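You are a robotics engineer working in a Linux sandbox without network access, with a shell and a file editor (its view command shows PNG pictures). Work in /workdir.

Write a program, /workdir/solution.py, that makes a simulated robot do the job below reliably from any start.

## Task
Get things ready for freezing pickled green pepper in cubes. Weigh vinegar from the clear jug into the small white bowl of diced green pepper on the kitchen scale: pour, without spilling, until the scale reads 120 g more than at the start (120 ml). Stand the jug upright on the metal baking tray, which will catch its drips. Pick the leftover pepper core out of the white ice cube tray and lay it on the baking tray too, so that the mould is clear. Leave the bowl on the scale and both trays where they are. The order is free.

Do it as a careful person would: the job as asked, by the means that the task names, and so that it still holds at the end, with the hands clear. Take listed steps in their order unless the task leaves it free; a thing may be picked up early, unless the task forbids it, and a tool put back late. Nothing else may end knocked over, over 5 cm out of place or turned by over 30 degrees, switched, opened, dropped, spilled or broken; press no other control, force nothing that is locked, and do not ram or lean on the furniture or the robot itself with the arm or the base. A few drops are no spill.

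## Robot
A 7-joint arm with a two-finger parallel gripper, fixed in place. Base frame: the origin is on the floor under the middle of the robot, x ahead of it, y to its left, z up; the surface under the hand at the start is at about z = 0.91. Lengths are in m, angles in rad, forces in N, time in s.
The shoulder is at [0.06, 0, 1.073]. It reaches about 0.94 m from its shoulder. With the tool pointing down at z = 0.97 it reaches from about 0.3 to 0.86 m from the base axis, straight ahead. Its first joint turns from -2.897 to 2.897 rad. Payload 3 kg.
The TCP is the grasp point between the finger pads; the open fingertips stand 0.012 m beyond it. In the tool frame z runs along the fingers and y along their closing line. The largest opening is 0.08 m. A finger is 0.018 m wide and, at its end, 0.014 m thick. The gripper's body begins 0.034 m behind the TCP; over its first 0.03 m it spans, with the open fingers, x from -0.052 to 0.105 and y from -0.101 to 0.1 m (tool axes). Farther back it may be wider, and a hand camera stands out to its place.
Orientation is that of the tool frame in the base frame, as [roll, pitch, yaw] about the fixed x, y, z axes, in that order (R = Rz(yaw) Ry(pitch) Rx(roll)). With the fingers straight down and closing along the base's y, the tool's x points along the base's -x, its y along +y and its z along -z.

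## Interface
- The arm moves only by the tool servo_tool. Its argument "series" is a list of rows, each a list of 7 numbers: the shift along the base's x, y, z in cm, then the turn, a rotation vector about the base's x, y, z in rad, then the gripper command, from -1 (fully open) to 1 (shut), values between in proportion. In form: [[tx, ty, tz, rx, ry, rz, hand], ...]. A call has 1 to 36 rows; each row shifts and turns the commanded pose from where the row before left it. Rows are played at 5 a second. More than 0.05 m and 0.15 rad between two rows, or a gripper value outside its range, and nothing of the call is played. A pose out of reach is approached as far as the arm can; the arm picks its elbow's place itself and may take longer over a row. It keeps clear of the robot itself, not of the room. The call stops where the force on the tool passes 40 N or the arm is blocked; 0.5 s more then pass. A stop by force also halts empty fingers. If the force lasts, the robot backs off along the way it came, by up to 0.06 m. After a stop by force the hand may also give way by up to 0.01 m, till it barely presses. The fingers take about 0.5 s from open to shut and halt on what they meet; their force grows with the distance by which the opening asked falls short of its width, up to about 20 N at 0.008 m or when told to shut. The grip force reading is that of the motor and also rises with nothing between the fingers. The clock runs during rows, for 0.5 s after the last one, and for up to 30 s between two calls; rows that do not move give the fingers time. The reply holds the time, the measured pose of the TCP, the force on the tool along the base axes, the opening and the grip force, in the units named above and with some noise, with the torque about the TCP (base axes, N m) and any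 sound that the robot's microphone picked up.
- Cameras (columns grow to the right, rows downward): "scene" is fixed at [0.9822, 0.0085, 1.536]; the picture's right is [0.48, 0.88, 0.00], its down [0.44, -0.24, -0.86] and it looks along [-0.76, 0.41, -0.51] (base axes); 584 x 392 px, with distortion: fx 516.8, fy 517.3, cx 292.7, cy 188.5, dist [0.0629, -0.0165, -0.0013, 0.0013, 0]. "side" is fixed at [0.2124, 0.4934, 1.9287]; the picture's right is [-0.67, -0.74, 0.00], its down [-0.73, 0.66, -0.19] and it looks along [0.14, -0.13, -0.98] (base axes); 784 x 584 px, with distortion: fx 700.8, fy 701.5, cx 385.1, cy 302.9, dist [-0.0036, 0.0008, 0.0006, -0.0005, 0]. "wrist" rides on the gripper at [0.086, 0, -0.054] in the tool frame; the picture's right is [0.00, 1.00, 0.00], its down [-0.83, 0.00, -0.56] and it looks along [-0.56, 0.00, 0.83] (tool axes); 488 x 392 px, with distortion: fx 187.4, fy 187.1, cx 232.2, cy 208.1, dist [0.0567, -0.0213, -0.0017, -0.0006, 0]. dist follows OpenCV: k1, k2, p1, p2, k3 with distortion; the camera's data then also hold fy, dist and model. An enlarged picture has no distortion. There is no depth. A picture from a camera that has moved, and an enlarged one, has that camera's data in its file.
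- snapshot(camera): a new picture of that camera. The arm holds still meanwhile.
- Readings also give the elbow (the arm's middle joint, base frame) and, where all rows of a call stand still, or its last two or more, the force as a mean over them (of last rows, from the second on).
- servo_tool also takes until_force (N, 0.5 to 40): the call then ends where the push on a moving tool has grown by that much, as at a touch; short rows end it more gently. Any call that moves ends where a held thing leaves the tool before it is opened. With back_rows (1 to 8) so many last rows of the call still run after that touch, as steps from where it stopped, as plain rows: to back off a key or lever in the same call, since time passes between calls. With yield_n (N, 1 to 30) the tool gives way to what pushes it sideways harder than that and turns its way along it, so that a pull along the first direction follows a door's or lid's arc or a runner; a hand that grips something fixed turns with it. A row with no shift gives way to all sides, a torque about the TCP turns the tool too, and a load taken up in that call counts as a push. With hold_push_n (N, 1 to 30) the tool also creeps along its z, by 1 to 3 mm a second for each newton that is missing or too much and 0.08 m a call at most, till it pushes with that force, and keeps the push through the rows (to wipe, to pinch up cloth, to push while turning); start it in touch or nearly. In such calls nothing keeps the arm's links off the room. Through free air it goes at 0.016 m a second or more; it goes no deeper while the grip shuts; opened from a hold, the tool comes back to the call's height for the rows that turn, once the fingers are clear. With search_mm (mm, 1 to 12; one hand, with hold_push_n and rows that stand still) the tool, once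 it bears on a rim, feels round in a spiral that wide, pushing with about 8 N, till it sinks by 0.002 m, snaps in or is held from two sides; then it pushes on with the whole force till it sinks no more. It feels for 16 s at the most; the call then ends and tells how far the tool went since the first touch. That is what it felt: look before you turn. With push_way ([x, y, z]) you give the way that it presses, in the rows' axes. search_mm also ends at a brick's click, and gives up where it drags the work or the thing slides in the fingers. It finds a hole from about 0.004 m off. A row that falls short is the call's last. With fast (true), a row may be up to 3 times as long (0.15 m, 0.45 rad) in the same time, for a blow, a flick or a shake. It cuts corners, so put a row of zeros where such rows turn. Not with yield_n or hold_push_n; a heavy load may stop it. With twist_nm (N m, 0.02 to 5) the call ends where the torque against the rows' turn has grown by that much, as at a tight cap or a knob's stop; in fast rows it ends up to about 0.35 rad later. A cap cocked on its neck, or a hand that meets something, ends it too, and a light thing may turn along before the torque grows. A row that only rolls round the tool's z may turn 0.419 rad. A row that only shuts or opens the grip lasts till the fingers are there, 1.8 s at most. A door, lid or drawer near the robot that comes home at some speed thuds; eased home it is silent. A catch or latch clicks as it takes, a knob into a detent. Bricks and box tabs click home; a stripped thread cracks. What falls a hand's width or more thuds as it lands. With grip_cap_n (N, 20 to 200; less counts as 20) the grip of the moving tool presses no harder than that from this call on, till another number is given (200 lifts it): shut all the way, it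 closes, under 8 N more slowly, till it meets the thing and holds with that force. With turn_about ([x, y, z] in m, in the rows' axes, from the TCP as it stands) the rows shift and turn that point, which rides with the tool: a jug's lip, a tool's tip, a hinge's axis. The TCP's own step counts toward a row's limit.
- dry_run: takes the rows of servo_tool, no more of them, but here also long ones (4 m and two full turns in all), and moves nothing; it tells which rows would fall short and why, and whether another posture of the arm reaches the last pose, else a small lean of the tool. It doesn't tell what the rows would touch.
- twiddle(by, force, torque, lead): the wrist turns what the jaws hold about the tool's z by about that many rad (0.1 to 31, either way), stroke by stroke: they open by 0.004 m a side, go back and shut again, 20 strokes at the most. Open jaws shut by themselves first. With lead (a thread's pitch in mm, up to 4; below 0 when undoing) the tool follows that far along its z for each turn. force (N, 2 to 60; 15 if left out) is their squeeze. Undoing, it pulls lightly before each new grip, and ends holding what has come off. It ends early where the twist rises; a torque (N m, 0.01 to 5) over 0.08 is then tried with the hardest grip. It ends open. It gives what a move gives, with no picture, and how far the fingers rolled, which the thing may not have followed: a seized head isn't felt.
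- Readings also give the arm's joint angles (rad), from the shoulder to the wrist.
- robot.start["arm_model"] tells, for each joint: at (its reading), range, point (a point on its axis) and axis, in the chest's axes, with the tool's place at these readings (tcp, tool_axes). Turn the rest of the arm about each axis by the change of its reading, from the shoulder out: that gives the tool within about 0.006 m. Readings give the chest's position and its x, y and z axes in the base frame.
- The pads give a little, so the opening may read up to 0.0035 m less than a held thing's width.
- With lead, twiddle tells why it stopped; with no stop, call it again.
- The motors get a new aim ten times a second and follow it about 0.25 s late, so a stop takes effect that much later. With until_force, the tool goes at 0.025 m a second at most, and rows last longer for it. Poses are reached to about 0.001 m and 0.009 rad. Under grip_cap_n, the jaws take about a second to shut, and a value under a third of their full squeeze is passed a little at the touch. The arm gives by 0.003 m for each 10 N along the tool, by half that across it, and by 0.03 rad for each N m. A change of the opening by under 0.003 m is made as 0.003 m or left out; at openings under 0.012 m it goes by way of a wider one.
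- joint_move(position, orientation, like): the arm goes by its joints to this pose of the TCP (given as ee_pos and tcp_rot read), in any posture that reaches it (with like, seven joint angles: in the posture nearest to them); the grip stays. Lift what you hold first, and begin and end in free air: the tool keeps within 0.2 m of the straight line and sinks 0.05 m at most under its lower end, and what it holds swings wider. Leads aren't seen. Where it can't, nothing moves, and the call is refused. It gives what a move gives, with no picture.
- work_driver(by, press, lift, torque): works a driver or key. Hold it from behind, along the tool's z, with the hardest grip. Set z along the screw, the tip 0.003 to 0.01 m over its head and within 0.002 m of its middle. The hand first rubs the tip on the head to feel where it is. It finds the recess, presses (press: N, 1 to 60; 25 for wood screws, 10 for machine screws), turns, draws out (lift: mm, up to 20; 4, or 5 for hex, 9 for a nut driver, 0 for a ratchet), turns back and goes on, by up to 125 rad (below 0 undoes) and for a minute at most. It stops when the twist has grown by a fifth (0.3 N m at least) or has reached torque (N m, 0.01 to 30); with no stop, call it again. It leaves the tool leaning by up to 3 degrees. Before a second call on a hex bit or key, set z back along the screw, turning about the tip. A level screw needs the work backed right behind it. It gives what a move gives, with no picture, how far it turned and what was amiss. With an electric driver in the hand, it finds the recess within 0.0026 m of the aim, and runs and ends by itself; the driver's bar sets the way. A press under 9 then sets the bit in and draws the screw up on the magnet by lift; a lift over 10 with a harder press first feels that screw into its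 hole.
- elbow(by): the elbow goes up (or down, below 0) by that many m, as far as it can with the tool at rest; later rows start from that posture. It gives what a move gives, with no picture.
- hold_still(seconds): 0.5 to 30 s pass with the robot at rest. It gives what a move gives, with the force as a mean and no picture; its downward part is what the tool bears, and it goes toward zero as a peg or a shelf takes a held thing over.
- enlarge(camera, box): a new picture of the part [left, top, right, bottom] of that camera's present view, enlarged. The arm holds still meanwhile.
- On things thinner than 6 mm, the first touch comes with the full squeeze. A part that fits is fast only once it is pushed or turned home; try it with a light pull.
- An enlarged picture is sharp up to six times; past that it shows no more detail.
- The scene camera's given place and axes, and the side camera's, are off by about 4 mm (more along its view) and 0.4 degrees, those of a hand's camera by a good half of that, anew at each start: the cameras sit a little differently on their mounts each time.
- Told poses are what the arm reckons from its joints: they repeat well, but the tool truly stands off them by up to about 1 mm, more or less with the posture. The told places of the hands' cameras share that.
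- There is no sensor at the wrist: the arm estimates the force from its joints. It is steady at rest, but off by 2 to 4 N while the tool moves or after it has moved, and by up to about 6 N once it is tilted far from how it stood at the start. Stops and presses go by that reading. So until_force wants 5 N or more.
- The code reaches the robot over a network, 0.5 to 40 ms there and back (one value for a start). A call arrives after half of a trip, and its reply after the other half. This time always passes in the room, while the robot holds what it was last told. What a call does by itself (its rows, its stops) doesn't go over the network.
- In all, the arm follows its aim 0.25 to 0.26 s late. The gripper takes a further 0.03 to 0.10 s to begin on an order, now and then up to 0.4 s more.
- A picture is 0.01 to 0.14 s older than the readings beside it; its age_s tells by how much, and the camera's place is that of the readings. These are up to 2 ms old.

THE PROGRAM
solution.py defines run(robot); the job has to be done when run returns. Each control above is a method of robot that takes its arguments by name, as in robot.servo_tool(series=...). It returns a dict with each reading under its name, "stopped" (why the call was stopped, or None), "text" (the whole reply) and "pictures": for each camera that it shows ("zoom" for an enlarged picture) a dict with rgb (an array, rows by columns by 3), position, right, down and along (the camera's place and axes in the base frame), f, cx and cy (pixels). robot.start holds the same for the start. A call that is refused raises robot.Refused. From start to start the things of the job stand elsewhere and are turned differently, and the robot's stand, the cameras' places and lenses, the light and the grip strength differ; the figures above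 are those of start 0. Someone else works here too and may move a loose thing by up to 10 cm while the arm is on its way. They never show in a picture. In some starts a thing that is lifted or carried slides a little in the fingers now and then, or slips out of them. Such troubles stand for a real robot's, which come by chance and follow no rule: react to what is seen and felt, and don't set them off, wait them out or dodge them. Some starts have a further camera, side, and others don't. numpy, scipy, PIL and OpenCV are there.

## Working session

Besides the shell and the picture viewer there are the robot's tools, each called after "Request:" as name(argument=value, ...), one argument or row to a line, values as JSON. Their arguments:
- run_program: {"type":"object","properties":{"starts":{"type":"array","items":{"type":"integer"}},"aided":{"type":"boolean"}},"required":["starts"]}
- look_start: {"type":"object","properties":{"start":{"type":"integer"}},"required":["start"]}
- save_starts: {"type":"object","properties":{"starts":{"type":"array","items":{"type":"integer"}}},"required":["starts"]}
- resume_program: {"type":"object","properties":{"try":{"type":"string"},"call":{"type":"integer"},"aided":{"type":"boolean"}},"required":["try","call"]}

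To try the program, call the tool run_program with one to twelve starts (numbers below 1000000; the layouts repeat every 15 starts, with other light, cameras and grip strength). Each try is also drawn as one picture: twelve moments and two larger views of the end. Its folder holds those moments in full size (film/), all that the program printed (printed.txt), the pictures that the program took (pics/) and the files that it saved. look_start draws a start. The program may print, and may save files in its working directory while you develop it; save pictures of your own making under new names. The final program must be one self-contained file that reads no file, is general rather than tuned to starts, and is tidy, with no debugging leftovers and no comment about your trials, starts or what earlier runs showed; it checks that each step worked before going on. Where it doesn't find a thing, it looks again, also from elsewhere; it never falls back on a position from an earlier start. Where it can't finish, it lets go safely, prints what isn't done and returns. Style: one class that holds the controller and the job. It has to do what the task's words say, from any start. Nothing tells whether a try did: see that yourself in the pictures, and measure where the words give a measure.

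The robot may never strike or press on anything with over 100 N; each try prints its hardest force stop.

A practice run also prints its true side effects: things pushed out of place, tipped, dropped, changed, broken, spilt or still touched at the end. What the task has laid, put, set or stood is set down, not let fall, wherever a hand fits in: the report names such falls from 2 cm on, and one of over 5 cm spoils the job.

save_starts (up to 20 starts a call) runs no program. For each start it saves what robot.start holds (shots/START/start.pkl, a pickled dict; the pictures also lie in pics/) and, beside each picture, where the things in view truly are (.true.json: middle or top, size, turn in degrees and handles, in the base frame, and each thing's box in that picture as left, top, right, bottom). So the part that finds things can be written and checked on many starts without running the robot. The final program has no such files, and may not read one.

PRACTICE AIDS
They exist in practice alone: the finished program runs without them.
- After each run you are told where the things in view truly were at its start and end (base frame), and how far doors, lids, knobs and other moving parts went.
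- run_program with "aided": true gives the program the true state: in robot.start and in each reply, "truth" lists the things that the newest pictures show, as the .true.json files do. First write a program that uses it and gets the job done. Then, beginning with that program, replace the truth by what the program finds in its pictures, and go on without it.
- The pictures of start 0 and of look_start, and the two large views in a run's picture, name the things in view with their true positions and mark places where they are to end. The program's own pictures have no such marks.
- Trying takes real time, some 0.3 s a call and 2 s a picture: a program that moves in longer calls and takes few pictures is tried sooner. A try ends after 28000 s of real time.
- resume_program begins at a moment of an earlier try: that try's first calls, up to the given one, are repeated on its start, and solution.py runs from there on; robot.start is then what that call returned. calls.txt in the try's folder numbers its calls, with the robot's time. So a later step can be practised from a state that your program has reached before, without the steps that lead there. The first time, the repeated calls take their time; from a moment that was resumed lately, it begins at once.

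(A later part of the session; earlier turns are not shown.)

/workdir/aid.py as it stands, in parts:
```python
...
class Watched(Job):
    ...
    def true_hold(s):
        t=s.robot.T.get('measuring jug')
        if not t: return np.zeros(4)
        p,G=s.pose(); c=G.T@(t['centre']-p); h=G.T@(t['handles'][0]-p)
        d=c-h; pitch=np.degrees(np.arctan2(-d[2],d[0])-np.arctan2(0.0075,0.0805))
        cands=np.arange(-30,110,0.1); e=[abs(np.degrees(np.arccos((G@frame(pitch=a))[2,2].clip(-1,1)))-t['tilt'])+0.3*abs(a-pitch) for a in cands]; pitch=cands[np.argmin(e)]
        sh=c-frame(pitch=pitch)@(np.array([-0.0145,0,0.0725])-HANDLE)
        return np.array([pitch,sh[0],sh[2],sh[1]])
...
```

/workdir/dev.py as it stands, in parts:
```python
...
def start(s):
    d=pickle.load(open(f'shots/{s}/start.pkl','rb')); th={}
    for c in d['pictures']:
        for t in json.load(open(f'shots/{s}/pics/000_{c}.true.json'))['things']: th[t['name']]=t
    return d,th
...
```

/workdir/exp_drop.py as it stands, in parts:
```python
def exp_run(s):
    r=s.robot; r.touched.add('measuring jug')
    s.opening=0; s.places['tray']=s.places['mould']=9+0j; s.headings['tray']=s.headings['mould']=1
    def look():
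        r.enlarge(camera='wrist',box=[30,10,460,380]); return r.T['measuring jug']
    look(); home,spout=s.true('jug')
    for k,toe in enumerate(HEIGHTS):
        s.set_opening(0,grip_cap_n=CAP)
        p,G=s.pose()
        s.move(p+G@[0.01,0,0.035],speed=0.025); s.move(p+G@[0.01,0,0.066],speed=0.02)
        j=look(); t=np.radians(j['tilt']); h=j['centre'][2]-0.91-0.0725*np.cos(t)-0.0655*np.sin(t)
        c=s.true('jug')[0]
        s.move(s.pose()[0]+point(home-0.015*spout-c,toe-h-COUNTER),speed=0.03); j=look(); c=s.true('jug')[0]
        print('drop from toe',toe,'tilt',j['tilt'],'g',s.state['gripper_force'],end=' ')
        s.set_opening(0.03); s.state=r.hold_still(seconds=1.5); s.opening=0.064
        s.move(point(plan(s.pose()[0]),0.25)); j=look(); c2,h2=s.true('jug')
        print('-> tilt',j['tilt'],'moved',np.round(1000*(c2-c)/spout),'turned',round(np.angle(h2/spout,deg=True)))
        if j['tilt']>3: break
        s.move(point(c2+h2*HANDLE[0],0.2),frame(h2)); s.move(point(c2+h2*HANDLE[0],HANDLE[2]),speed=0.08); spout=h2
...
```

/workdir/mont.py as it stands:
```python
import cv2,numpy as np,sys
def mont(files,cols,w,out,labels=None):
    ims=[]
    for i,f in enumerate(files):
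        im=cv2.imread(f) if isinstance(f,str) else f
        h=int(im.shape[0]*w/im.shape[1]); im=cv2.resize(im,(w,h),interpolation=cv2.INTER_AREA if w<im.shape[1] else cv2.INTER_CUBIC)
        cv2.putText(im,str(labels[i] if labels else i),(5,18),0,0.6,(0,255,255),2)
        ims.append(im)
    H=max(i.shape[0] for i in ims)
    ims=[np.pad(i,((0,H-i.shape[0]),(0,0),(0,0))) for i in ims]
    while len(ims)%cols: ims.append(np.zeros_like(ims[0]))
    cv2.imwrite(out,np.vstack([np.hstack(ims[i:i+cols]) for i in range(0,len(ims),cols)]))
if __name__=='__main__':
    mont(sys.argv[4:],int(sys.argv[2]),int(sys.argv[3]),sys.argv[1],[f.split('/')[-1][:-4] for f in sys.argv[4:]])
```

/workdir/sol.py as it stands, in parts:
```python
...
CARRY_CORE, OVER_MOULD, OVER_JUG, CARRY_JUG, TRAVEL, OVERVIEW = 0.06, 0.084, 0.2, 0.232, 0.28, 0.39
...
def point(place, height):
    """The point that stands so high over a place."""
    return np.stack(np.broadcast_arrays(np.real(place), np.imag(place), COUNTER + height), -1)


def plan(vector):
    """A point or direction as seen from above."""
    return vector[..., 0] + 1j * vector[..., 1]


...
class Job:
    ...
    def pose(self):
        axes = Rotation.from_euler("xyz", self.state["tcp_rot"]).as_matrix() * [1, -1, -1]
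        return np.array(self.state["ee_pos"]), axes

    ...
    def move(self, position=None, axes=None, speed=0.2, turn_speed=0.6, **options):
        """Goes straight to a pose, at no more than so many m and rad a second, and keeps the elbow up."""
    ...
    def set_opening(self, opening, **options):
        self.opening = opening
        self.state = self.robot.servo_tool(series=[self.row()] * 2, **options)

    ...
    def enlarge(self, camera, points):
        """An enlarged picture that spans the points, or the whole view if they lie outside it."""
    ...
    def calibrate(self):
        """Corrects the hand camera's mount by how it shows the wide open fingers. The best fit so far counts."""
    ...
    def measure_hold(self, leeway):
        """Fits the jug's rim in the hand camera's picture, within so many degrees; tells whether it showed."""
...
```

View /workdir/runs/063_start125/film.png

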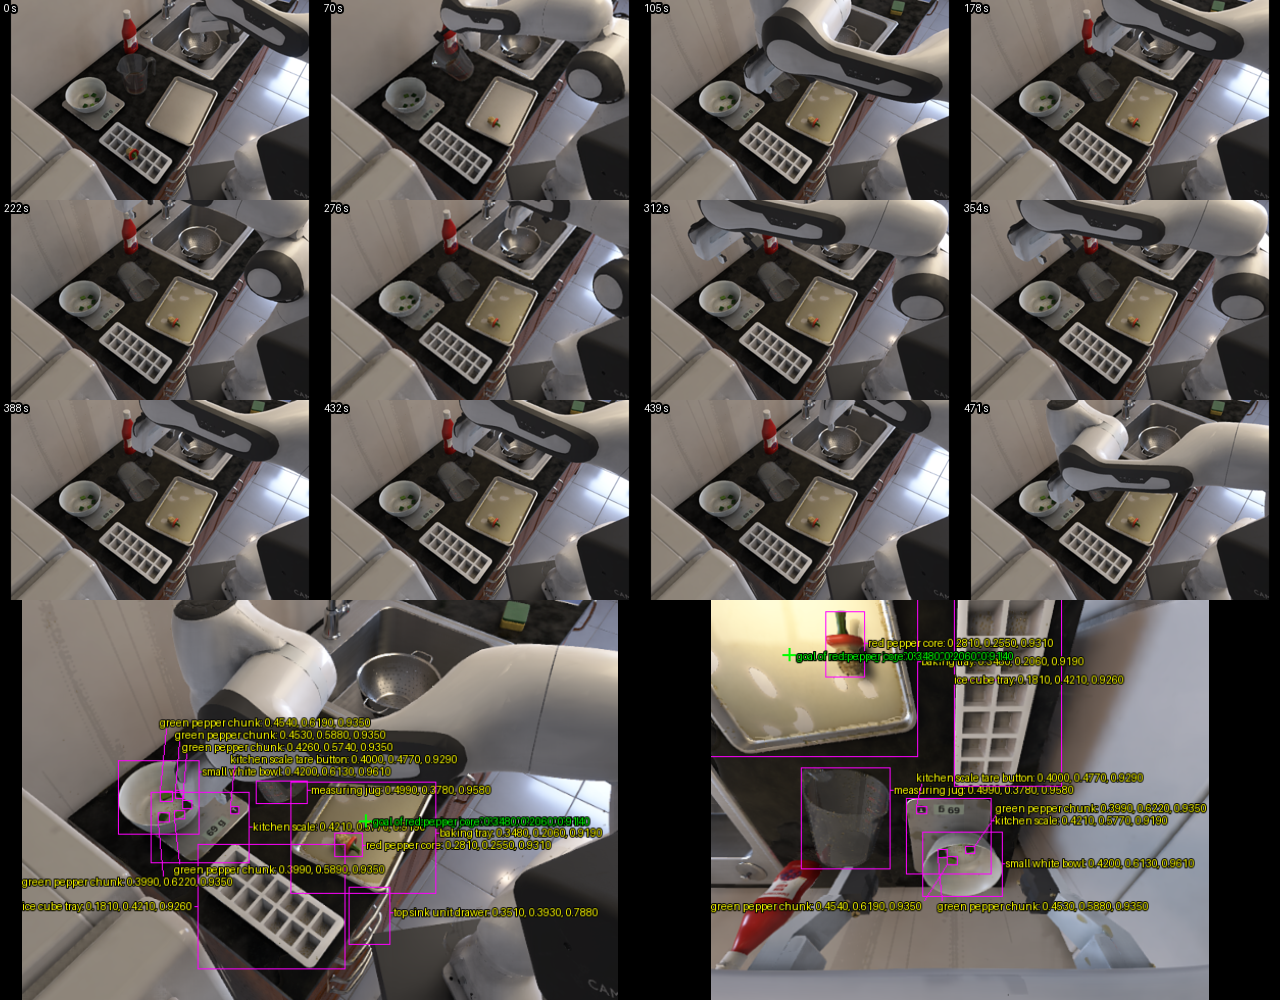

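View /workdir/runs/063_start132/film.png

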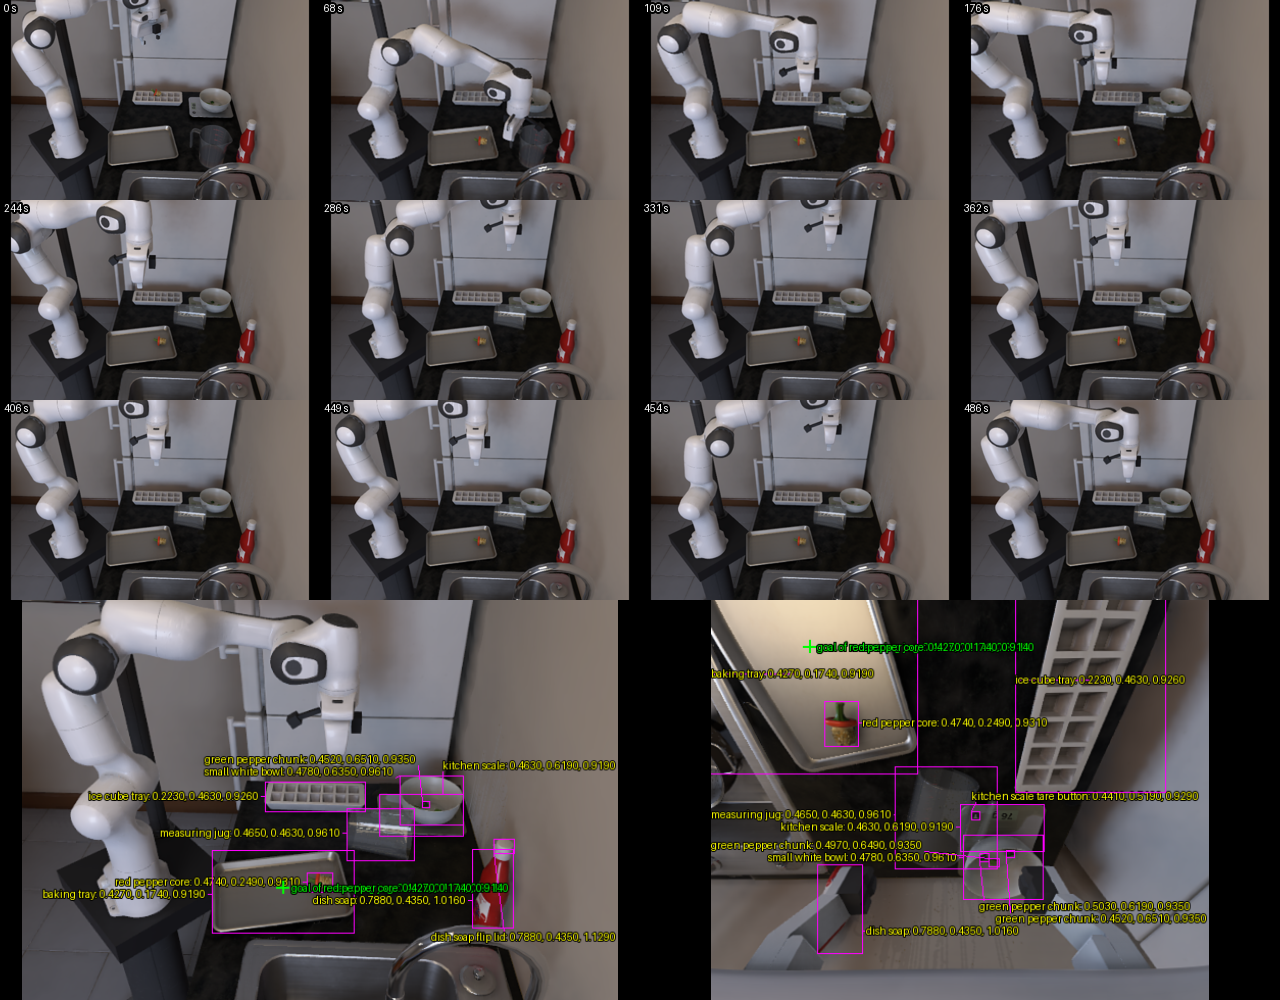

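```bash
cd /workdir; cat sol.py aid.py > solution.py; cat >> solution.py <<'E'
def peek(s):
    r=s.robot; print('Nothing',repr(r.r.start['text'][:900]))
    r.enlarge(camera='wrist',box=[30,10,460,380]); j=r.T.get('measuring jug')
    print('Nothing', (s.true_hold()*[1,1e3,1e3,1e3]).round(1), j and (j['centre'],j['tilt']), s.state['width'], s.state['gripper_force'], s.state['ee_pos'],s.state['stopped'])
Watched.run=peek
E
```

```text
(no output)
```

Request:
resume_program(
  try="063_start125",
  call=59,
  aided=true,
)

```text
start 125: the program ran to its end; ended at 70 s after 4 calls; force stops 0; side effects: jug is still touched; picture: runs/064_start125/film.png
truly, at the start (base frame, m): measuring jug middle [0.51, 0.377, 0.982], turned -69.0 degrees; small white bowl middle [0.436, 0.591, 0.961], turned 135.0 degrees; tray top [0.348, 0.206, 0.914], turned 144.0 degrees; red pepper core middle [0.162, 0.428, 0.958], turned -140.0 degrees; baking tray middle [0.348, 0.206, 0.919], turned 144.0 degrees
truly, at the end (base frame, m): measuring jug middle [0.513, 0.368, 1.062], turned -70.0 degrees; small white bowl middle [0.436, 0.591, 0.961], turned 135.0 degrees; tray top [0.348, 0.206, 0.914], turned 144.0 degrees; red pepper core middle [0.281, 0.255, 0.931], turned -131.0 degrees; dish soap middle [0.747, 0.393, 1.016], turned -45.0 degrees; kitchen scale tare button middle [0.4, 0.477, 0.929], slid to -0.0 (shut 0.0, open 0.002); green pepper chunk middle [0.434, 0.56, 0.935], turned -94.0 degrees; baking tray middle [0.348, 0.206, 0.919], turned 144.0 degrees; green pepper chunk middle [0.461, 0.574, 0.935], turned -37.0 degrees; green pepper chunk middle [0.407, 0.578, 0.935], turned -149.0 degrees; kitchen scale middle [0.421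, 0.577, 0.919], turned -45.0 degrees; green pepper chunk middle [0.463, 0.606, 0.935], turned 23.0 degrees; green pepper chunk middle [0.41, 0.607, 0.935], turned 152.0 degrees; top sink unit drawer middle [0.351, 0.393, 0.788], slid to 0.0 (shut 0.0, open 0.475); plug middle [0.857, 0.305, 0.926], turned -45.0 degrees; ice cube tray middle [0.181, 0.421, 0.926], turned -135.0 degrees
truly, parts that move: dish soap flip lid turns from 0 (shut) to 150 (open) degrees: -0 at the start, -0 to -0 on the way, -0 at the end; kitchen scale tare button slides from 0 (shut) to 2 (open) mm: -0 at the start, -0 to -0 on the way, -0 at the end; top sink unit drawer slides from 0 (shut) to 475 (open) mm: 0 at the start, 0 to 0 on the way, 0 at the end; second sink unit drawer slides from 0 (shut) to 475 (open) mm: 0 at the start, 0 to 0 on the way, 0 at the end
Nothing "clock: 70.0\nee_pos: [0.524, 0.3408, 1.1416]\ntcp_rot: [-3.136, 0.0, 1.922]\nforce: [-1.5, -0.4, -5.8]\nmoment: [-0.1, -0.29, -0.2]\nwidth: 0.0219\ngripper_force: 17.7\njoint angles: [0.417, 
Nothing [27.  -1.6 -2.7  0.5] ([0.513, 0.368, 1.062], 27) 0.0219 17.7 [0.524, 0.3408, 1.1416] None
```

Request:
resume_program(
  try="063_start125",
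  call=60,
  aided=true,
)

```text
start 125: the program ran to its end; ended at 71 s after 4 calls; force stops 0; side effects: jug is still touched; picture: runs/065_start125/film.png
truly, at the start (base frame, m): measuring jug middle [0.51, 0.377, 0.982], turned -69.0 degrees; small white bowl middle [0.436, 0.591, 0.961], turned 135.0 degrees; tray top [0.348, 0.206, 0.914], turned 144.0 degrees; red pepper core middle [0.162, 0.428, 0.958], turned -140.0 degrees; baking tray middle [0.348, 0.206, 0.919], turned 144.0 degrees
truly, at the end (base frame, m): measuring jug middle [0.493, 0.354, 1.063], turned -69.0 degrees; small white bowl middle [0.436, 0.591, 0.961], turned 135.0 degrees; tray top [0.348, 0.206, 0.914], turned 144.0 degrees; red pepper core middle [0.281, 0.255, 0.931], turned -131.0 degrees; dish soap flip lid middle [0.746, 0.393, 1.129], turned to -0.0 degrees (shut 0.0, open 150.0); kitchen scale tare button middle [0.4, 0.477, 0.929], slid to -0.0 (shut 0.0, open 0.002); dish soap middle [0.747, 0.393, 1.016], turned -45.0 degrees; baking tray middle [0.348, 0.206, 0.919], turned 144.0 degrees; green pepper chunk middle [0.434, 0.56, 0.935], turned -94.0 degrees; green pepper chunk middle [0.461, 0.574, 0.935], turned -37.0 degrees; green pepper chunk middle [0.407, 0.578, 0.935], turned -149.0 degrees; kitchen scale middle [0.421, 0.577, 0.919], turned -45.0 degrees; green pepper chunk middle [0.463, 0.606, 0.935], turned 23.0 degrees; green pepper chunk middle [0.41, 0.607, 0.935], turned 152.0 degrees; top sink unit drawer middle [0.351, 0.393, 0.788], slid to 0.0 (shut 0.0, open 0.475); ice cube tray middle [0.181, 0.421, 0.926], turned -135.0 degrees
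truly, parts that move: kitchen scale tare button slides from 0 (shut) to 2 (open) mm: -0 at the start, -0 to -0 on the way, -0 at the end; top sink unit drawer slides from 0 (shut) to 475 (open) mm: 0 at the start, 0 to 0 on the way, 0 at the end; dish soap flip lid turns from 0 (shut) to 150 (open) degrees: -0 at the start, -0 to -0 on the way, -0 at the end
Nothing "clock: 70.9\nee_pos: [0.5038, 0.327, 1.1417]\ntcp_rot: [-3.136, 0.002, 1.922]\nforce: [-2.5, -0.2, -4.4]\nmoment: [-0.18, -0.29, -0.09]\nwidth: 0.0219\ngripper_force: 17.7\njoint angles: [0.4
Nothing [26.9 -1.9 -1.8  0.4] ([0.493, 0.354, 1.063], 27) 0.0219 17.7 [0.5038, 0.327, 1.1417] None
```

Request:
resume_program(
  try="063_start132",
  call=63,
  aided=true,
)

```text
start 132: the program ran to its end; ended at 78 s after 4 calls; force stops 0; side effects: jug tipped; spilled 285 ml or g; something was spilt; picture: runs/066_start132/film.png
truly, at the start (base frame, m): measuring jug middle [0.677, 0.343, 0.982], turned -161.0 degrees; small white bowl middle [0.477, 0.633, 0.961], turned 135.0 degrees; tray top [0.431, 0.18, 0.914], turned -124.0 degrees; red pepper core middle [0.203, 0.47, 0.958], turned -140.0 degrees; ice cube tray middle [0.223, 0.463, 0.926], turned -135.0 degrees; kitchen scale tare button middle [0.441, 0.519, 0.929], slid to -0.0 (shut 0.0, open 0.002)
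truly, at the end (base frame, m): measuring jug middle [0.509, 0.42, 0.99], turned -178.0 degrees; small white bowl middle [0.477, 0.633, 0.961], turned 135.0 degrees; tray top [0.427, 0.174, 0.914], turned -123.0 degrees; red pepper core middle [0.474, 0.249, 0.931], turned -140.0 degrees; dish soap flip lid middle [0.788, 0.435, 1.129], turned to -0.0 degrees (shut 0.0, open 150.0); kitchen scale tare button middle [0.441, 0.519, 0.929], slid to -0.0 (shut 0.0, open 0.002); dish soap middle [0.788, 0.435, 1.016], turned -45.0 degrees; green pepper chunk middle [0.475, 0.602, 0.935], turned -94.0 degrees; baking tray middle [0.427, 0.174, 0.919], turned -123.0 degrees; green pepper chunk middle [0.502, 0.616, 0.935], turned -37.0 degrees; green pepper chunk middle [0.449, 0.62, 0.935], turned -149.0 degrees; kitchen scale middle [0.463, 0.619, 0.919], turned -45.0 degrees; green pepper chunk middle [0.504, 0.648, 0.935], turned 23.0 degrees; green pepper chunk middle [0.452, 0.649, 0.935], turned 152.0 degrees; plug middle [0.857, 0.305, 0.926], turned -45.0 degrees; ice cube tray middle [0.223, 0.463, 0.926], turned -135.0 degrees
truly, parts that move: kitchen scale tare button slides from 0 (shut) to 2 (open) mm: -0 at the start, -0 to -0 on the way, -0 at the end; dish soap flip lid turns from 0 (shut) to 150 (open) degrees: -0 at the start, -0 to -0 on the way, -0 at the end; tap spout turns from 0 (shut) to 60 (open) degrees: 0 at the start, 0 to 0 on the way, 0 at the end
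Nothing "clock: 77.7\nee_pos: [0.5443, 0.3685, 1.1423]\ntcp_rot: [3.138, 0.003, 0.344]\nforce: [-1.8, 0.8, 0.0]\nmoment: [-0.23, -0.02, -0.01]\nwidth: 0.0082\ngripper_force: 0.0\njoint angles: [0.759,
  MOVED measuring jug 1 [0.53, 0.406, 0.995] [0.512, 0.419, 0.993]
Nothing [ 74.8  23.3 -74.5  59. ] ([0.512, 0.419, 0.993], 75) 0.0082 0.0 [0.5443, 0.3685, 1.1423] stopped in row 6: the held thing left the tool; the commanded pose is now the measured one
```

```bash
cd /workdir; cat exp_probe.py | head -40; cat runs/024_start13/printed.txt | cut -c1-200 | head -50; ls runs/024_start13 runs/024_start13/pics | head -30; cat runs/024_start13/out.txt 2>/dev/null | tail -50 | cut -c1-200
```

```text
def exp_run(s):
    r=s.robot
    if abs(s.state['ee_pos'][0]-0.012)<0.005:
        for d in [(1,0,0),(-1,0,0),(0,1,0),(0,-1,0),(0,0,1),(0,0,-1),(.7,.7,0),(.7,0,-.7)]:
            for L in (0.01,0.045,0.12):
                print(d,L,r.r.dry_run(series=[s.row(np.array(d)*L)])['text'][:260])
        for a in (-.14,.14,-.6,.6): print('turn',a,r.r.dry_run(series=[s.row((0,0,0),(0,0,a))])['text'][:260])
        print(r.r.dry_run(series=[s.row()])['text'])
        print(r.start['arm_model']['range'])
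        try:
            rep=r.joint_move(position=[0.15,0.38,1.3],orientation=s.state['tcp_rot'],like=s.state['joint angles']); print(rep['text'])
        except r.Refused as e: print(e)
        return
    s.survey(); s.locate('jug')
    def tj():
        r.snapshot(camera='wrist'); return s.true('jug')
    c,h=tj(); s.opening=0.036
    s.travel(c-0.08*h,h,0.17)
    scans=[[(-0.076,z) for z in np.arange(.148,.117,-.002)],[(x,0.116) for x in np.arange(-.112,-.079,.002)],
           [(-0.078-d*.707,0.1165+d*.707) for d in np.arange(.038,.001,-.003)]]
    for sc in scans:
        for x,z in sc:
            s.move(point(c+x*h,z),frame(h),speed=0.05)
            s.set_opening(0,grip_cap_n=20); w=s.state['width']; p=s.pose()[0]
            c2,h2=tj(); l=(plan(p)-c)/h; l2=(plan(p)-c2)/h2
            print(f'probe x {l.real*1e3:.1f} z {(p[2]-COUNTER)*1e3:.1f} -> w {w*1e3:.1f} after x {l2.real*1e3:.1f} y {l2.imag*1e3:.1f}',r.T['measuring jug']['tilt'],r.T['measuring jug']['centre'],s.state['force'])
            s.set_opening(0.036); c,h=c2,h2
        s.move(point(c+x*h,0.17))
Watched.run=exp_run

runs/024_start13:
calls.txt
film
film.png
log.pkl
out.txt
pics
printed.txt
solution.py

runs/024_start13/pics:
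000_scene.json
000_scene.png
000_side.json
000_side.png
000_wrist.json
000_wrist.png
004_zoom.json
004_zoom.png
005_zoom.json
005_zoom.png
006_zoom.json
006_zoom.png
007_scene.json
007_scene.png
008_wrist.json
008_wrist.png
010_wrist.json
010_wrist.png
011_zoom.json
[7 9s]  match jug 0.45 [(0.6, 4, 2), (0.6, 4, 2), (0.23, 338, 61)]
[9 13s]  vinegar True 4
[10 13s]  match jug 0.12 [(0.8, 1, 0), (0.8, 1, 0), (0.23, 62, 61)]
probe x -76.2 z 151.4 -> w 0.0 after x -76.2 y 0.3 0 [0.596, 0.296, 0.982] [-1.5, -1.7, 3.4]
probe x -75.8 z 143.8 -> w 21.9 after x -75.8 y 0.3 0 [0.596, 0.296, 0.983] [-2.7, -1.8, 0.5]
probe x -75.7 z 143.7 -> w 21.9 after x -75.7 y 0.2 0 [0.596, 0.296, 0.982] [-0.7, 0.8, -0.5]
probe x -76.1 z 142.0 -> w 21.9 after x -77.0 y 0.5 0 [0.597, 0.296, 0.983] [0.2, -0.8, -0.3]
probe x -76.5 z 139.8 -> w 21.9 after x -76.5 y -0.4 0 [0.597, 0.296, 0.983] [0.3, 1.7, 0.0]
probe x -76.0 z 138.7 -> w 21.9 after x -75.1 y -0.3 0 [0.596, 0.296, 0.983] [-0.6, 0.3, 1.9]
probe x -75.1 z 135.4 -> w 21.9 after x -75.1 y -0.2 0 [0.596, 0.296, 0.983] [1.6, -1.1, 0.1]
probe x -76.5 z 134.5 -> w 21.9 after x -76.5 y 0.1 0 [0.596, 0.296, 0.983] [0.6, 1.5, -1.3]
probe x -75.9 z 131.9 -> w 21.9 after x -75.9 y -0.8 0 [0.596, 0.296, 0.983] [0.8, -2.0, 0.1]
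probe x -75.2 z 130.2 -> w 22.0 after x -75.2 y -0.2 0 [0.596, 0.296, 0.983] [-2.3, -1.3, 2.8]
probe x -76.3 z 127.6 -> w 22.0 after x -76.3 y -0.4 0 [0.596, 0.296, 0.983] [-0.4, -2.4, 0.6]
probe x -76.3 z 125.6 -> w 21.9 after x -76.3 y -0.4 0 [0.596, 0.296, 0.983] [-2.1, -0.4, 2.4]
probe x -75.2 z 125.1 -> w 21.7 after x -75.2 y 0.3 0 [0.596, 0.296, 0.983] [-0.6, -1.8, 2.7]
probe x -75.6 z 121.8 -> w 0.0 after x -68.8 y 0.1 2 [0.591, 0.291, 0.985] [-2.7, 1.1, -1.3]
probe x -76.0 z 119.0 -> w 0.0 after x -71.5 y -0.0 1 [0.587, 0.289, 0.983] [-0.2, -0.1, -0.4]
probe x -76.0 z 117.4 -> w 0.0 after x -72.4 y 0.3 0 [0.584, 0.287, 0.982] [-0.6, -0.8, -0.2]
probe x -111.7 z 115.4 -> w 0.0 after x -111.7 y -0.4 0 [0.584, 0.287, 0.982] [-0.7, 1.1, 0.5]
probe x -110.6 z 116.0 -> w 0.0 after x -110.6 y 0.2 0 [0.584, 0.287, 0.982] [-2.5, -0.1, -0.7]
probe x -107.7 z 116.3 -> w 0.0 after x -109.0 y -0.6 0 [0.585, 0.288, 0.982] [-4.6, -1.4, -1.3]
probe x -106.1 z 116.0 -> w 0.0 after x -108.8 y -2.0 0 [0.587, 0.29, 0.982] [-1.8, 0.0, -1.2]
probe x -103.9 z 115.5 -> w 21.9 after x -103.9 y 0.0 0 [0.587, 0.29, 0.983] [-2.3, -1.0, 0.0]
probe x -102.5 z 116.0 -> w 21.9 after x -102.5 y -0.2 0 [0.587, 0.29, 0.983] [0.1, 0.0, 0.4]
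probe x -99.2 z 116.6 -> w 22.0 after x -99.2 y 0.1 0 [0.587, 0.29, 0.983] [-1.1, -1.5, 0.4]
probe x -99.0 z 115.9 -> w 22.0 after x -98.5 y 0.7 0 [0.587, 0.289, 0.983] [-0.8, -0.3, 0.4]
probe x -95.9 z 115.8 -> w 22.0 after x -95.9 y 0.2 0 [0.587, 0.289, 0.983] [-2.0, -1.5, 0.3]
probe x -94.1 z 115.6 -> w 22.0 after x -94.1 y 0.7 0 [0.587, 0.289, 0.983] [-2.9, 1.0, -0.8]
probe x -92.4 z 115.7 -> w 22.0 after x -92.4 y 0.3 0 [0.587, 0.289, 0.983] [-2.6, -0.2, 0.4]
probe x -89.8 z 116.5 -> w 22.0 after x -88.4 y 0.3 0 [0.586, 0.288, 0.982] [-1.4, 0.5, 0.0]
probe x -88.4 z 116.5 -> w 22.0 after x -88.4 y 0.3 0 [0.586, 0.288, 0.983] [-2.8, -0.3, 0.8]
probe x -86.1 z 115.5 -> w 21.9 after x -86.1 y 0.3 0 [0.586, 0.288, 0.983] [-1.3, -1.6, 0.2]
probe x -84.2 z 116.3 -> w 21.9 after x -84.2 y 0.5 0 [0.586, 0.288, 0.983] [-1.0, -3.2, 0.3]
probe x -81.8 z 115.6 -> w 0.0 after x -76.5 y -0.9 0 [0.581, 0.286, 0.983] [-1.6, -1.5, 0.0]
probe x -80.2 z 115.8 -> w 0.0 after x -75.2 y 0.3 0 [0.577, 0.283, 0.983] [-1.3, -1.5, 0.5]
probe x -104.3 z 142.9 -> w 0.0 after x -104.3 y 0.2 0 [0.577, 0.283, 0.982] [-1.1, 0.8, -0.6]
probe x -103.2 z 141.7 -> w 0.0 after x -104.6 y -0.6 0 [0.578, 0.284, 0.982] [-0.2, -1.6, 0.7]
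probe x -100.4 z 138.7 -> w 21.7 after x -100.4 y 0.3 0 [0.578, 0.284, 0.982] [-3.8, -0.2, -0.3]
probe x -99.5 z 137.0 -> w 21.9 after x -99.5 y -0.0 0 [0.578, 0.284, 0.982] [-2.3, -1.4, 0.5]
probe x -96.4 z 135.4 -> w 21.9 after x -96.4 y 0.1 0 [0.578, 0.284, 0.982] [-2.6, -1.1, 1.2]
probe x -93.9 z 132.4 -> w 21.9 after x -93.9 y 0.2 0 [0.578, 0.284, 0.983] [-3.0, -1.6, -0.4]
probe x -92.3 z 130.3 -> w 21.9 after x -92.3 y -0.0 0 [0.578, 0.284, 0.983] [-2.9, -2.3, 1.5]
probe x -90.1 z 128.9 -> w 22.0 after x -90.1 y 0.5 0 [0.578, 0.284, 0.983] [-3.6, -1.4, 0.7]
probe x -88.2 z 125.9 -> w 22.0 after x -87.7 y 1.0 0 [0.578, 0.283, 0.983] [-2.0, 0.1, 0.1]
probe x -85.7 z 124.6 -> w 22.0 after x -85.7 y -0.1 0 [0.578, 0.283, 0.983] [-0.6, -2.4, 1.0]
probe x -84.1 z 121.8 -> w 22.0 after x -84.1 y -0.5 0 [0.578, 0.283, 0.982] [-3.0, -2.4, -0.4]
probe x -80.8 z 119.4 -> w 0.0 after x -70.5 y -0.5 1 [0.569, 0.278, 0.983] [-2.5, 0.2, 0.4]
probe x -79.8 z 116.8 -> w 0.0 after x -75.4 y -0.3 0 [0.565, 0.276, 0.983] [0.0, 0.5, 1.0]
cpu 8.74834415 clock 162.2 calls 200 qmin [0.74, -0.45, -0.5, 1.51, -0.12, 0.93, -3.22] qmax [1.13, 0.22, -0.0, 2.3, 0.1, 1.66, 1.05]
```

```bash
cd /workdir
python3 - <<'E'
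from dev import *
d,th=start(0); print(th['measuring jug'])
E
python3 mont.py v/m.png 3 420 runs/059_start46/film/0[3-9]*.png runs/059_start46/film/1*.png; ls runs/059_start46/film; tail -14 runs/059_start46/calls.txt
```

```text
{'name': 'measuring jug', 'centre': [0.576, 0.4, 0.982], 'size': [0.173, 0.12, 0.145], 'yaw': -140.0, 'tilt': 0, 'foot_top_z': [0.91, 1.055], 'handles': [[0.514, 0.349, 0.99]], 'box': [184, 133, 319, 242]}
00_0s.png
01_8s.png
02_19s.png
03_24s.png
04_30s.png
05_36s.png
06_47s.png
07_52s.png
08_59s.png
09_59s.png
10_69s.png
11_69s.png
54 59.0 s snapshot
55 59.0 s snapshot
56 59.1 s snapshot
57 59.1 s enlarge
58 60.0 s servo_tool
59 62.2 s servo_tool
60 64.3 s servo_tool
61 64.3 s enlarge
62 65.3 s servo_tool
63 65.3 s enlarge
64 66.4 s servo_tool
65 68.5 s hold_still
66 69.4 s servo_tool
67 69.4 s enlarge
```

View /workdir/v/m.png

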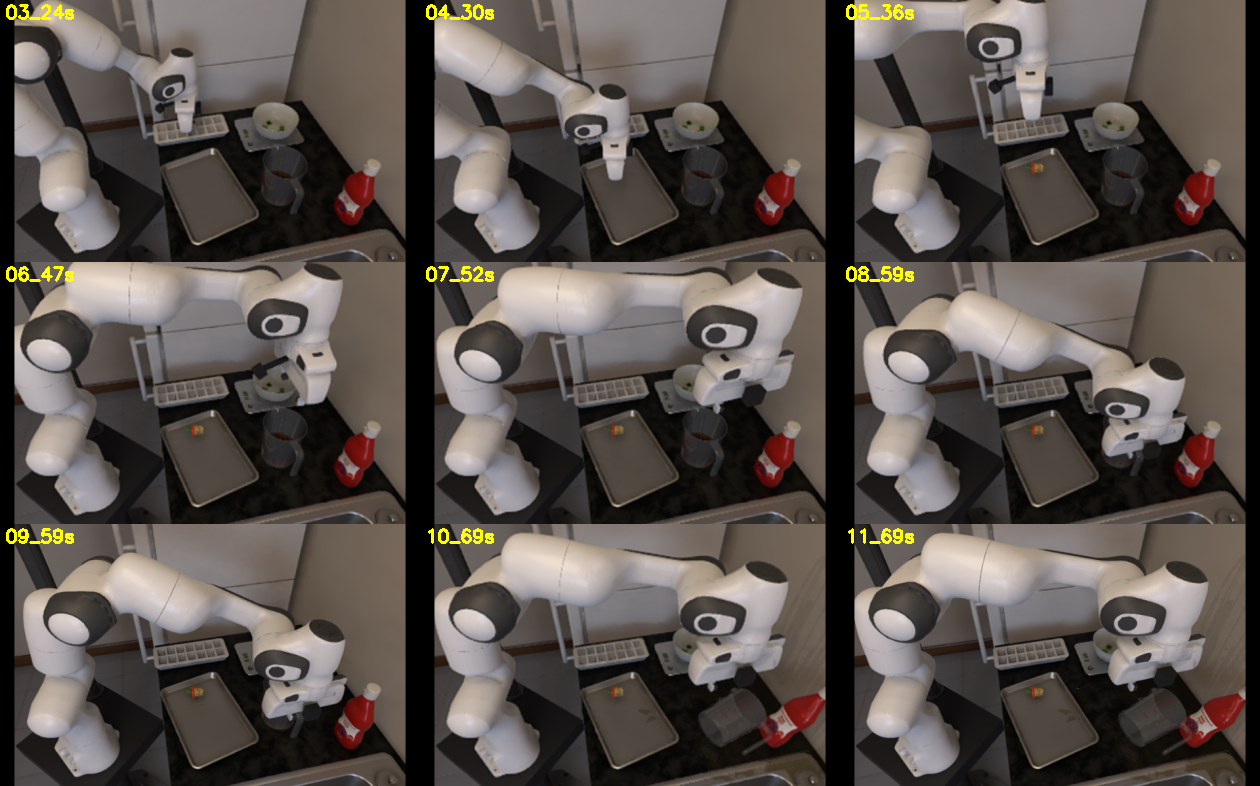

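```bash
cd /workdir; for r in 049_start42 049_start44; do grep -m1 "lift_jug" runs/$r/out.txt; done; (cat sol.py aid.py; echo "HEIGHTS=[0.01,0.01,0.02,0.02]; CAP=200"; sed "s/^        print('drop from toe'/        print('Nothing drop from toe'/" exp_drop.py) > solution.py
```

```text
[52 60s] lift_jug p [0.6121, 0.3237, 1.0368] w 0.0221 g 21.9 F [0.5, -1.2, 0.4]
[71 82s] lift_jug p [0.3353, 0.6562, 1.0373] w 0.022 g 17.9 F [0.9, 1.5, 0.9]
```

Request:
resume_program(
  try="049_start46",
  call=53,
  aided=true,
)

```text
start 46: the program ran to its end; ended at 116 s after 52 calls; force stops 0; side effects: none; picture: runs/067_start46/film.png
truly, at the start (base frame, m): measuring jug middle [0.552, 0.332, 0.982], turned -42.0 degrees; small white bowl middle [0.421, 0.577, 0.961], turned 135.0 degrees; tray top [0.356, 0.222, 0.914], turned -32.0 degrees; red pepper core middle [0.147, 0.414, 0.958], turned -140.0 degrees; baking tray middle [0.356, 0.222, 0.919], turned -32.0 degrees; kitchen scale tare button middle [0.385, 0.463, 0.929], slid to -0.0 (shut 0.0, open 0.002); dish soap flip lid middle [0.732, 0.379, 1.129], turned to -0.0 degrees (shut 0.0, open 150.0); green pepper chunk middle [0.42, 0.546, 0.935], turned -94.0 degrees; ice cube tray middle [0.167, 0.407, 0.926], turned -135.0 degrees; green pepper chunk middle [0.393, 0.564, 0.935], turned -149.0 degrees; green pepper chunk middle [0.447, 0.56, 0.935], turned -37.0 degrees; kitchen scale middle [0.407, 0.563, 0.919], turned -45.0 degrees
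truly, at the end (base frame, m): measuring jug middle [0.554, 0.297, 0.982], turned -74.0 degrees; small white bowl middle [0.421, 0.577, 0.961], turned 135.0 degrees; tray top [0.356, 0.222, 0.914], turned -32.0 degrees; red pepper core middle [0.28, 0.267, 0.931], turned -143.0 degrees; dish soap middle [0.733, 0.379, 1.016], turned -45.0 degrees; dish soap flip lid middle [0.732, 0.379, 1.129], turned to -0.0 degrees (shut 0.0, open 150.0); baking tray middle [0.356, 0.222, 0.919], turned -32.0 degrees; kitchen scale tare button middle [0.385, 0.463, 0.929], slid to -0.0 (shut 0.0, open 0.002); plug middle [0.857, 0.305, 0.926], turned -45.0 degrees; green pepper chunk middle [0.42, 0.546, 0.935], turned -94.0 degrees; green pepper chunk middle [0.447, 0.56, 0.935], turned -37.0 degrees; kitchen scale middle [0.407, 0.563, 0.919], turned -45.0 degrees; green pepper chunk middle [0.393, 0.564, 0.935], turned -149.0 degrees; green pepper chunk middle [0.449, 0.592, 0.935], turned 23.0 degrees; green pepper chunk middle [0.396, 0.593, 0.935], turned 152.0 degrees; tap spout middle [0.941, 0.12, 1.182], turned to 0.0 degrees (shut 0.0, open 60.0)
truly, parts that move: kitchen scale tare button slides from 0 (shut) to 2 (open) mm: -0 at the start, -0 to -0 on the way, -0 at the end; dish soap flip lid turns from 0 (shut) to 150 (open) degrees: -0 at the start, -0 to -0 on the way, -0 at the end; tap spout turns from 0 (shut) to 60 (open) degrees: 0 at the start, 0 to 0 on the way, 0 at the end
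Nothing drop from toe 0.01 tilt 15 g 30.0 -> tilt 0 moved (-28+14j) turned -24
Nothing drop from toe 0.01 tilt 8 g 29.6 -> tilt 0 moved (-3+0j) turned 0
Nothing drop from toe 0.02 tilt 9 g 29.6 -> tilt 0 moved (-13+1j) turned -1
Nothing drop from toe 0.02 tilt 10 g 29.4 -> tilt 0 moved (-16+5j) turned -7
```

Request:
resume_program(
  try="049_start42",
  call=52,
  aided=true,
)

```text
start 42: the program ran to its end; ended at 74 s after 16 calls; force stops 1, the hardest at 51 N; side effects: spilled 4 ml or g; jug is still touched; something was spilt; picture: runs/068_start42/film.png
truly, at the start (base frame, m): measuring jug middle [0.677, 0.342, 0.982], turned -161.0 degrees; small white bowl middle [0.477, 0.633, 0.961], turned 135.0 degrees; tray top [0.431, 0.18, 0.914], turned -124.0 degrees; red pepper core middle [0.203, 0.47, 0.958], turned -140.0 degrees; baking tray middle [0.431, 0.18, 0.919], turned -124.0 degrees
truly, at the end (base frame, m): measuring jug middle [0.645, 0.254, 0.984], turned 171.0 degrees; small white bowl middle [0.477, 0.633, 0.961], turned 135.0 degrees; tray top [0.431, 0.18, 0.914], turned -124.0 degrees; red pepper core middle [0.478, 0.251, 0.931], turned -133.0 degrees; baking tray middle [0.431, 0.18, 0.919], turned -124.0 degrees; dish soap flip lid middle [0.788, 0.435, 1.129], turned to -0.0 degrees (shut 0.0, open 150.0); dish soap middle [0.788, 0.435, 1.016], turned -45.0 degrees; kitchen scale tare button middle [0.441, 0.519, 0.929], slid to -0.0 (shut 0.0, open 0.002); plug middle [0.857, 0.305, 0.926], turned -45.0 degrees; green pepper chunk middle [0.475, 0.602, 0.935], turned -94.0 degrees; green pepper chunk middle [0.502, 0.616, 0.935], turned -37.0 degrees; kitchen scale middle [0.463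, 0.619, 0.919], turned -45.0 degrees; green pepper chunk middle [0.449, 0.62, 0.935], turned -149.0 degrees; green pepper chunk middle [0.504, 0.648, 0.935], turned 23.0 degrees; green pepper chunk middle [0.452, 0.649, 0.935], turned 152.0 degrees; ice cube tray middle [0.224, 0.462, 0.926], turned -135.0 degrees
truly, parts that move: kitchen scale tare button slides from 0 (shut) to 2 (open) mm: -0 at the start, -0 to -0 on the way, -0 at the end; dish soap flip lid turns from 0 (shut) to 150 (open) degrees: -0 at the start, -0 to -0 on the way, -0 at the end; tap spout turns from 0 (shut) to 60 (open) degrees: 0 at the start, 0 to 0 on the way, 0 at the end
Nothing drop from toe 0.01 tilt 23 g 22.2 -> tilt 3 moved (-44-15j) turned 10
    raise RuntimeError(self.state["stopped"])
RuntimeError: stopped in row 5: the force on the tool passed its limit at 51 N (the readings are from after the stop); the commanded pose is now the measured one
```

```bash
cd /workdir
cat > exp_firm.py <<'E'

def exp_run(s):
    r=s.robot; r.touched.add('measuring jug'); s.held='jug'
    s.opening=0
    def look(tag):
        r.enlarge(camera='wrist',box=[30,10,460,380]); j=r.T['measuring jug']
        print('Nothing',tag,'tilt',j['tilt'],'toe',round(j['foot_top_z'][0]-.91,3),'true',(s.true_hold()*[1,1e3,1e3,1e3]).round(1),'est',(s.hold*[1,1e3,1e3,1e3]).round(1),'g',s.state['gripper_force'],'w',s.state['width'],'t',s.state['clock'])
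    s.calibrate()
    s.set_opening(0,grip_cap_n=200); s.hold=np.array([0,0,0,0.]); s.measure_hold(12); look('grip')
    p,G=s.pose()
    for z in (0.02,0.04,0.06):
        s.move(p+G@[0.2*z,0,z],speed=0.025); ok=s.measure_hold(20); look((z,ok))
    s.move(point(plan(s.pose()[0]),CARRY_JUG),speed=0.06); look('up')
    for cap in (*np.arange(s.state['gripper_force']-4,21,-4),20):
        s.set_opening(0,grip_cap_n=float(cap)); look(round(cap))
Watched.run=exp_run
E
cat sol.py aid.py exp_firm.py > solution.py
```

```text
(no output)
```

Request:
resume_program(
  try="049_start43",
  call=52,
  aided=true,
)

```text
start 43: the program ran to its end; ended at 73 s after 28 calls; force stops 0; side effects: jug is still touched; picture: runs/069_start43/film.png
truly, at the start (base frame, m): measuring jug middle [0.596, 0.296, 0.982], turned -148.0 degrees; small white bowl middle [0.472, 0.557, 0.961], turned 135.0 degrees; tray top [0.395, 0.182, 0.914], turned 135.0 degrees; red pepper core middle [0.198, 0.394, 0.958], turned -140.0 degrees
truly, at the end (base frame, m): measuring jug middle [0.572, 0.283, 1.06], turned -147.0 degrees; small white bowl middle [0.472, 0.557, 0.961], turned 135.0 degrees; tray top [0.395, 0.182, 0.914], turned 135.0 degrees; red pepper core middle [0.33, 0.243, 0.931], turned -145.0 degrees; dish soap flip lid middle [0.783, 0.359, 1.129], turned to -0.0 degrees (shut 0.0, open 150.0); dish soap middle [0.783, 0.359, 1.016], turned -45.0 degrees; baking tray middle [0.395, 0.182, 0.919], turned 135.0 degrees; kitchen scale tare button middle [0.436, 0.443, 0.929], slid to -0.0 (shut 0.0, open 0.002); green pepper chunk middle [0.47, 0.526, 0.935], turned -94.0 degrees; green pepper chunk middle [0.497, 0.54, 0.935], turned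 -37.0 degrees; green pepper chunk middle [0.444, 0.544, 0.935], turned -149.0 degrees; kitchen scale middle [0.458, 0.543, 0.919], turned -45.0 degrees; green pepper chunk middle [0.499, 0.572, 0.935], turned 23.0 degrees; green pepper chunk middle [0.447, 0.573, 0.935], turned 152.0 degrees; ice cube tray middle [0.218, 0.388, 0.926], turned -135.0 degrees
truly, parts that move: kitchen scale tare button slides from 0 (shut) to 2 (open) mm: -0 at the start, -0 to -0 on the way, -0 at the end; dish soap flip lid turns from 0 (shut) to 150 (open) degrees: -0 at the start, -0 to -0 on the way, -0 at the end
Nothing grip tilt 0 toe 0.0 true [-0.4  1.   0.3 -0.3] est [0. 0. 0. 0.] g 39.9 w 0.022 t 61.9
Nothing (0.02, np.False_) tilt 1 toe 0.018 true [ 0.6  0.9  0.4 -0.4] est [0. 0. 0. 0.] g 39.6 w 0.022 t 63.6
Nothing (0.04, np.False_) tilt 1 toe 0.038 true [ 0.7  1.3 -0.3 -0.1] est [0. 0. 0. 0.] g 39.4 w 0.022 t 65.4
Nothing (0.06, np.False_) tilt 1 toe 0.057 true [ 0.7  0.7 -0.4 -0.5] est [0. 0. 0. 0.] g 39.6 w 0.022 t 66.9
Nothing up tilt 1 toe 0.102 true [ 0.6  0.6 -0.  -0.2] est [0. 0. 0. 0.] g 39.8 w 0.022 t 68.4
Nothing 36 tilt 1 toe 0.102 true [ 0.7  0.5 -0.1 -0.2] est [0. 0. 0. 0.] g 39.5 w 0.022 t 69.4
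Nothing 32 tilt 1 toe 0.102 true [ 0.7  0.5 -0.1 -0.2] est [0. 0. 0. 0.] g 39.5 w 0.022 t 70.4
Nothing 28 tilt 31 toe 0.044 true [31.1 -1.4 -2.1 -0. ] est [0. 0. 0. 0.] g 23.7 w 0.022 t 71.3
Nothing 24 tilt 31 toe 0.044 true [30.9 -1.  -2.9  0. ] est [0. 0. 0. 0.] g 23.7 w 0.022 t 72.3
Nothing 20 tilt 31 toe 0.043 true [30.7 -1.  -2.5 -0. ] est [0. 0. 0. 0.] g 20.3 w 0.022 t 73.3
```

Request:
resume_program(
  try="049_start46",
  call=53,
  aided=true,
)

```text
start 46: the program ran to its end; ended at 70 s after 24 calls; force stops 0; side effects: jug tipped; jug is still touched; picture: runs/070_start46/film.png
truly, at the start (base frame, m): measuring jug middle [0.552, 0.332, 0.982], turned -42.0 degrees; small white bowl middle [0.421, 0.577, 0.961], turned 135.0 degrees; tray top [0.356, 0.222, 0.914], turned -32.0 degrees; red pepper core middle [0.147, 0.414, 0.958], turned -140.0 degrees; baking tray middle [0.356, 0.222, 0.919], turned -32.0 degrees; kitchen scale tare button middle [0.385, 0.463, 0.929], slid to -0.0 (shut 0.0, open 0.002); dish soap flip lid middle [0.732, 0.379, 1.129], turned to -0.0 degrees (shut 0.0, open 150.0); green pepper chunk middle [0.42, 0.546, 0.935], turned -94.0 degrees; ice cube tray middle [0.167, 0.407, 0.926], turned -135.0 degrees; green pepper chunk middle [0.393, 0.564, 0.935], turned -149.0 degrees; green pepper chunk middle [0.447, 0.56, 0.935], turned -37.0 degrees; kitchen scale middle [0.407, 0.563, 0.919], turned -45.0 degrees
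truly, at the end (base frame, m): measuring jug middle [0.583, 0.305, 1.056], turned -42.0 degrees; small white bowl middle [0.421, 0.577, 0.961], turned 135.0 degrees; tray top [0.356, 0.222, 0.914], turned -32.0 degrees; red pepper core middle [0.28, 0.267, 0.931], turned -143.0 degrees; dish soap flip lid middle [0.732, 0.379, 1.129], turned to -0.0 degrees (shut 0.0, open 150.0); dish soap middle [0.733, 0.379, 1.016], turned -45.0 degrees; baking tray middle [0.356, 0.222, 0.919], turned -32.0 degrees; kitchen scale tare button middle [0.385, 0.463, 0.929], slid to -0.0 (shut 0.0, open 0.002); plug middle [0.857, 0.305, 0.926], turned -45.0 degrees; green pepper chunk middle [0.447, 0.56, 0.935], turned -37.0 degrees; green pepper chunk middle [0.42, 0.546, 0.935], turned -94.0 degrees; green pepper chunk middle [0.449, 0.592, 0.935], turned 23.0 degrees; kitchen scale middle [0.407, 0.563, 0.919], turned -45.0 degrees; green pepper chunk middle [0.393, 0.564, 0.935], turned -149.0 degrees; green pepper chunk middle [0.396, 0.593, 0.935], turned 152.0 degrees
truly, parts that move: kitchen scale tare button slides from 0 (shut) to 2 (open) mm: -0 at the start, -0 to -0 on the way, -0 at the end; dish soap flip lid turns from 0 (shut) to 150 (open) degrees: -0 at the start, -0 to -0 on the way, -0 at the end
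Nothing grip tilt 0 toe 0.0 true [ 0.   4.1  1.6 -0.4] est [0. 0. 0. 0.] g 30.0 w 0.022 t 60.3
Nothing (0.02, np.False_) tilt 9 toe -0.004 true [ 9.   3.2 -0.3  0.1] est [0. 0. 0. 0.] g 30.0 w 0.022 t 62.0
Nothing (0.04, np.False_) tilt 9 toe 0.016 true [ 9.   3.7 -0.4 -0.2] est [0. 0. 0. 0.] g 29.8 w 0.022 t 63.6
Nothing (0.06, np.True_) tilt 9 toe 0.035 true [ 9.   3.2 -0.2 -0.4] est [ 8.7 -0.7 -3.7 -1.5] g 30.0 w 0.022 t 65.3
Nothing up tilt 10 toe 0.082 true [10.   4.6  0.7 -0.5] est [ 8.7 -0.7 -3.7 -1.5] g 29.8 w 0.022 t 66.8
Nothing 26 tilt 10 toe 0.082 true [10.   4.5  0.3 -0.4] est [ 8.7 -0.7 -3.7 -1.5] g 29.9 w 0.022 t 67.8
Nothing 22 tilt 39 toe 0.035 true [39.5  0.8 -3.6 -0.2] est [ 8.7 -0.7 -3.7 -1.5] g 17.9 w 0.022 t 68.8
Nothing 20 tilt 40 toe 0.035 true [39.9  1.6 -3.9 -0.9] est [ 8.7 -0.7 -3.7 -1.5] g 18.6 w 0.022 t 69.8
```

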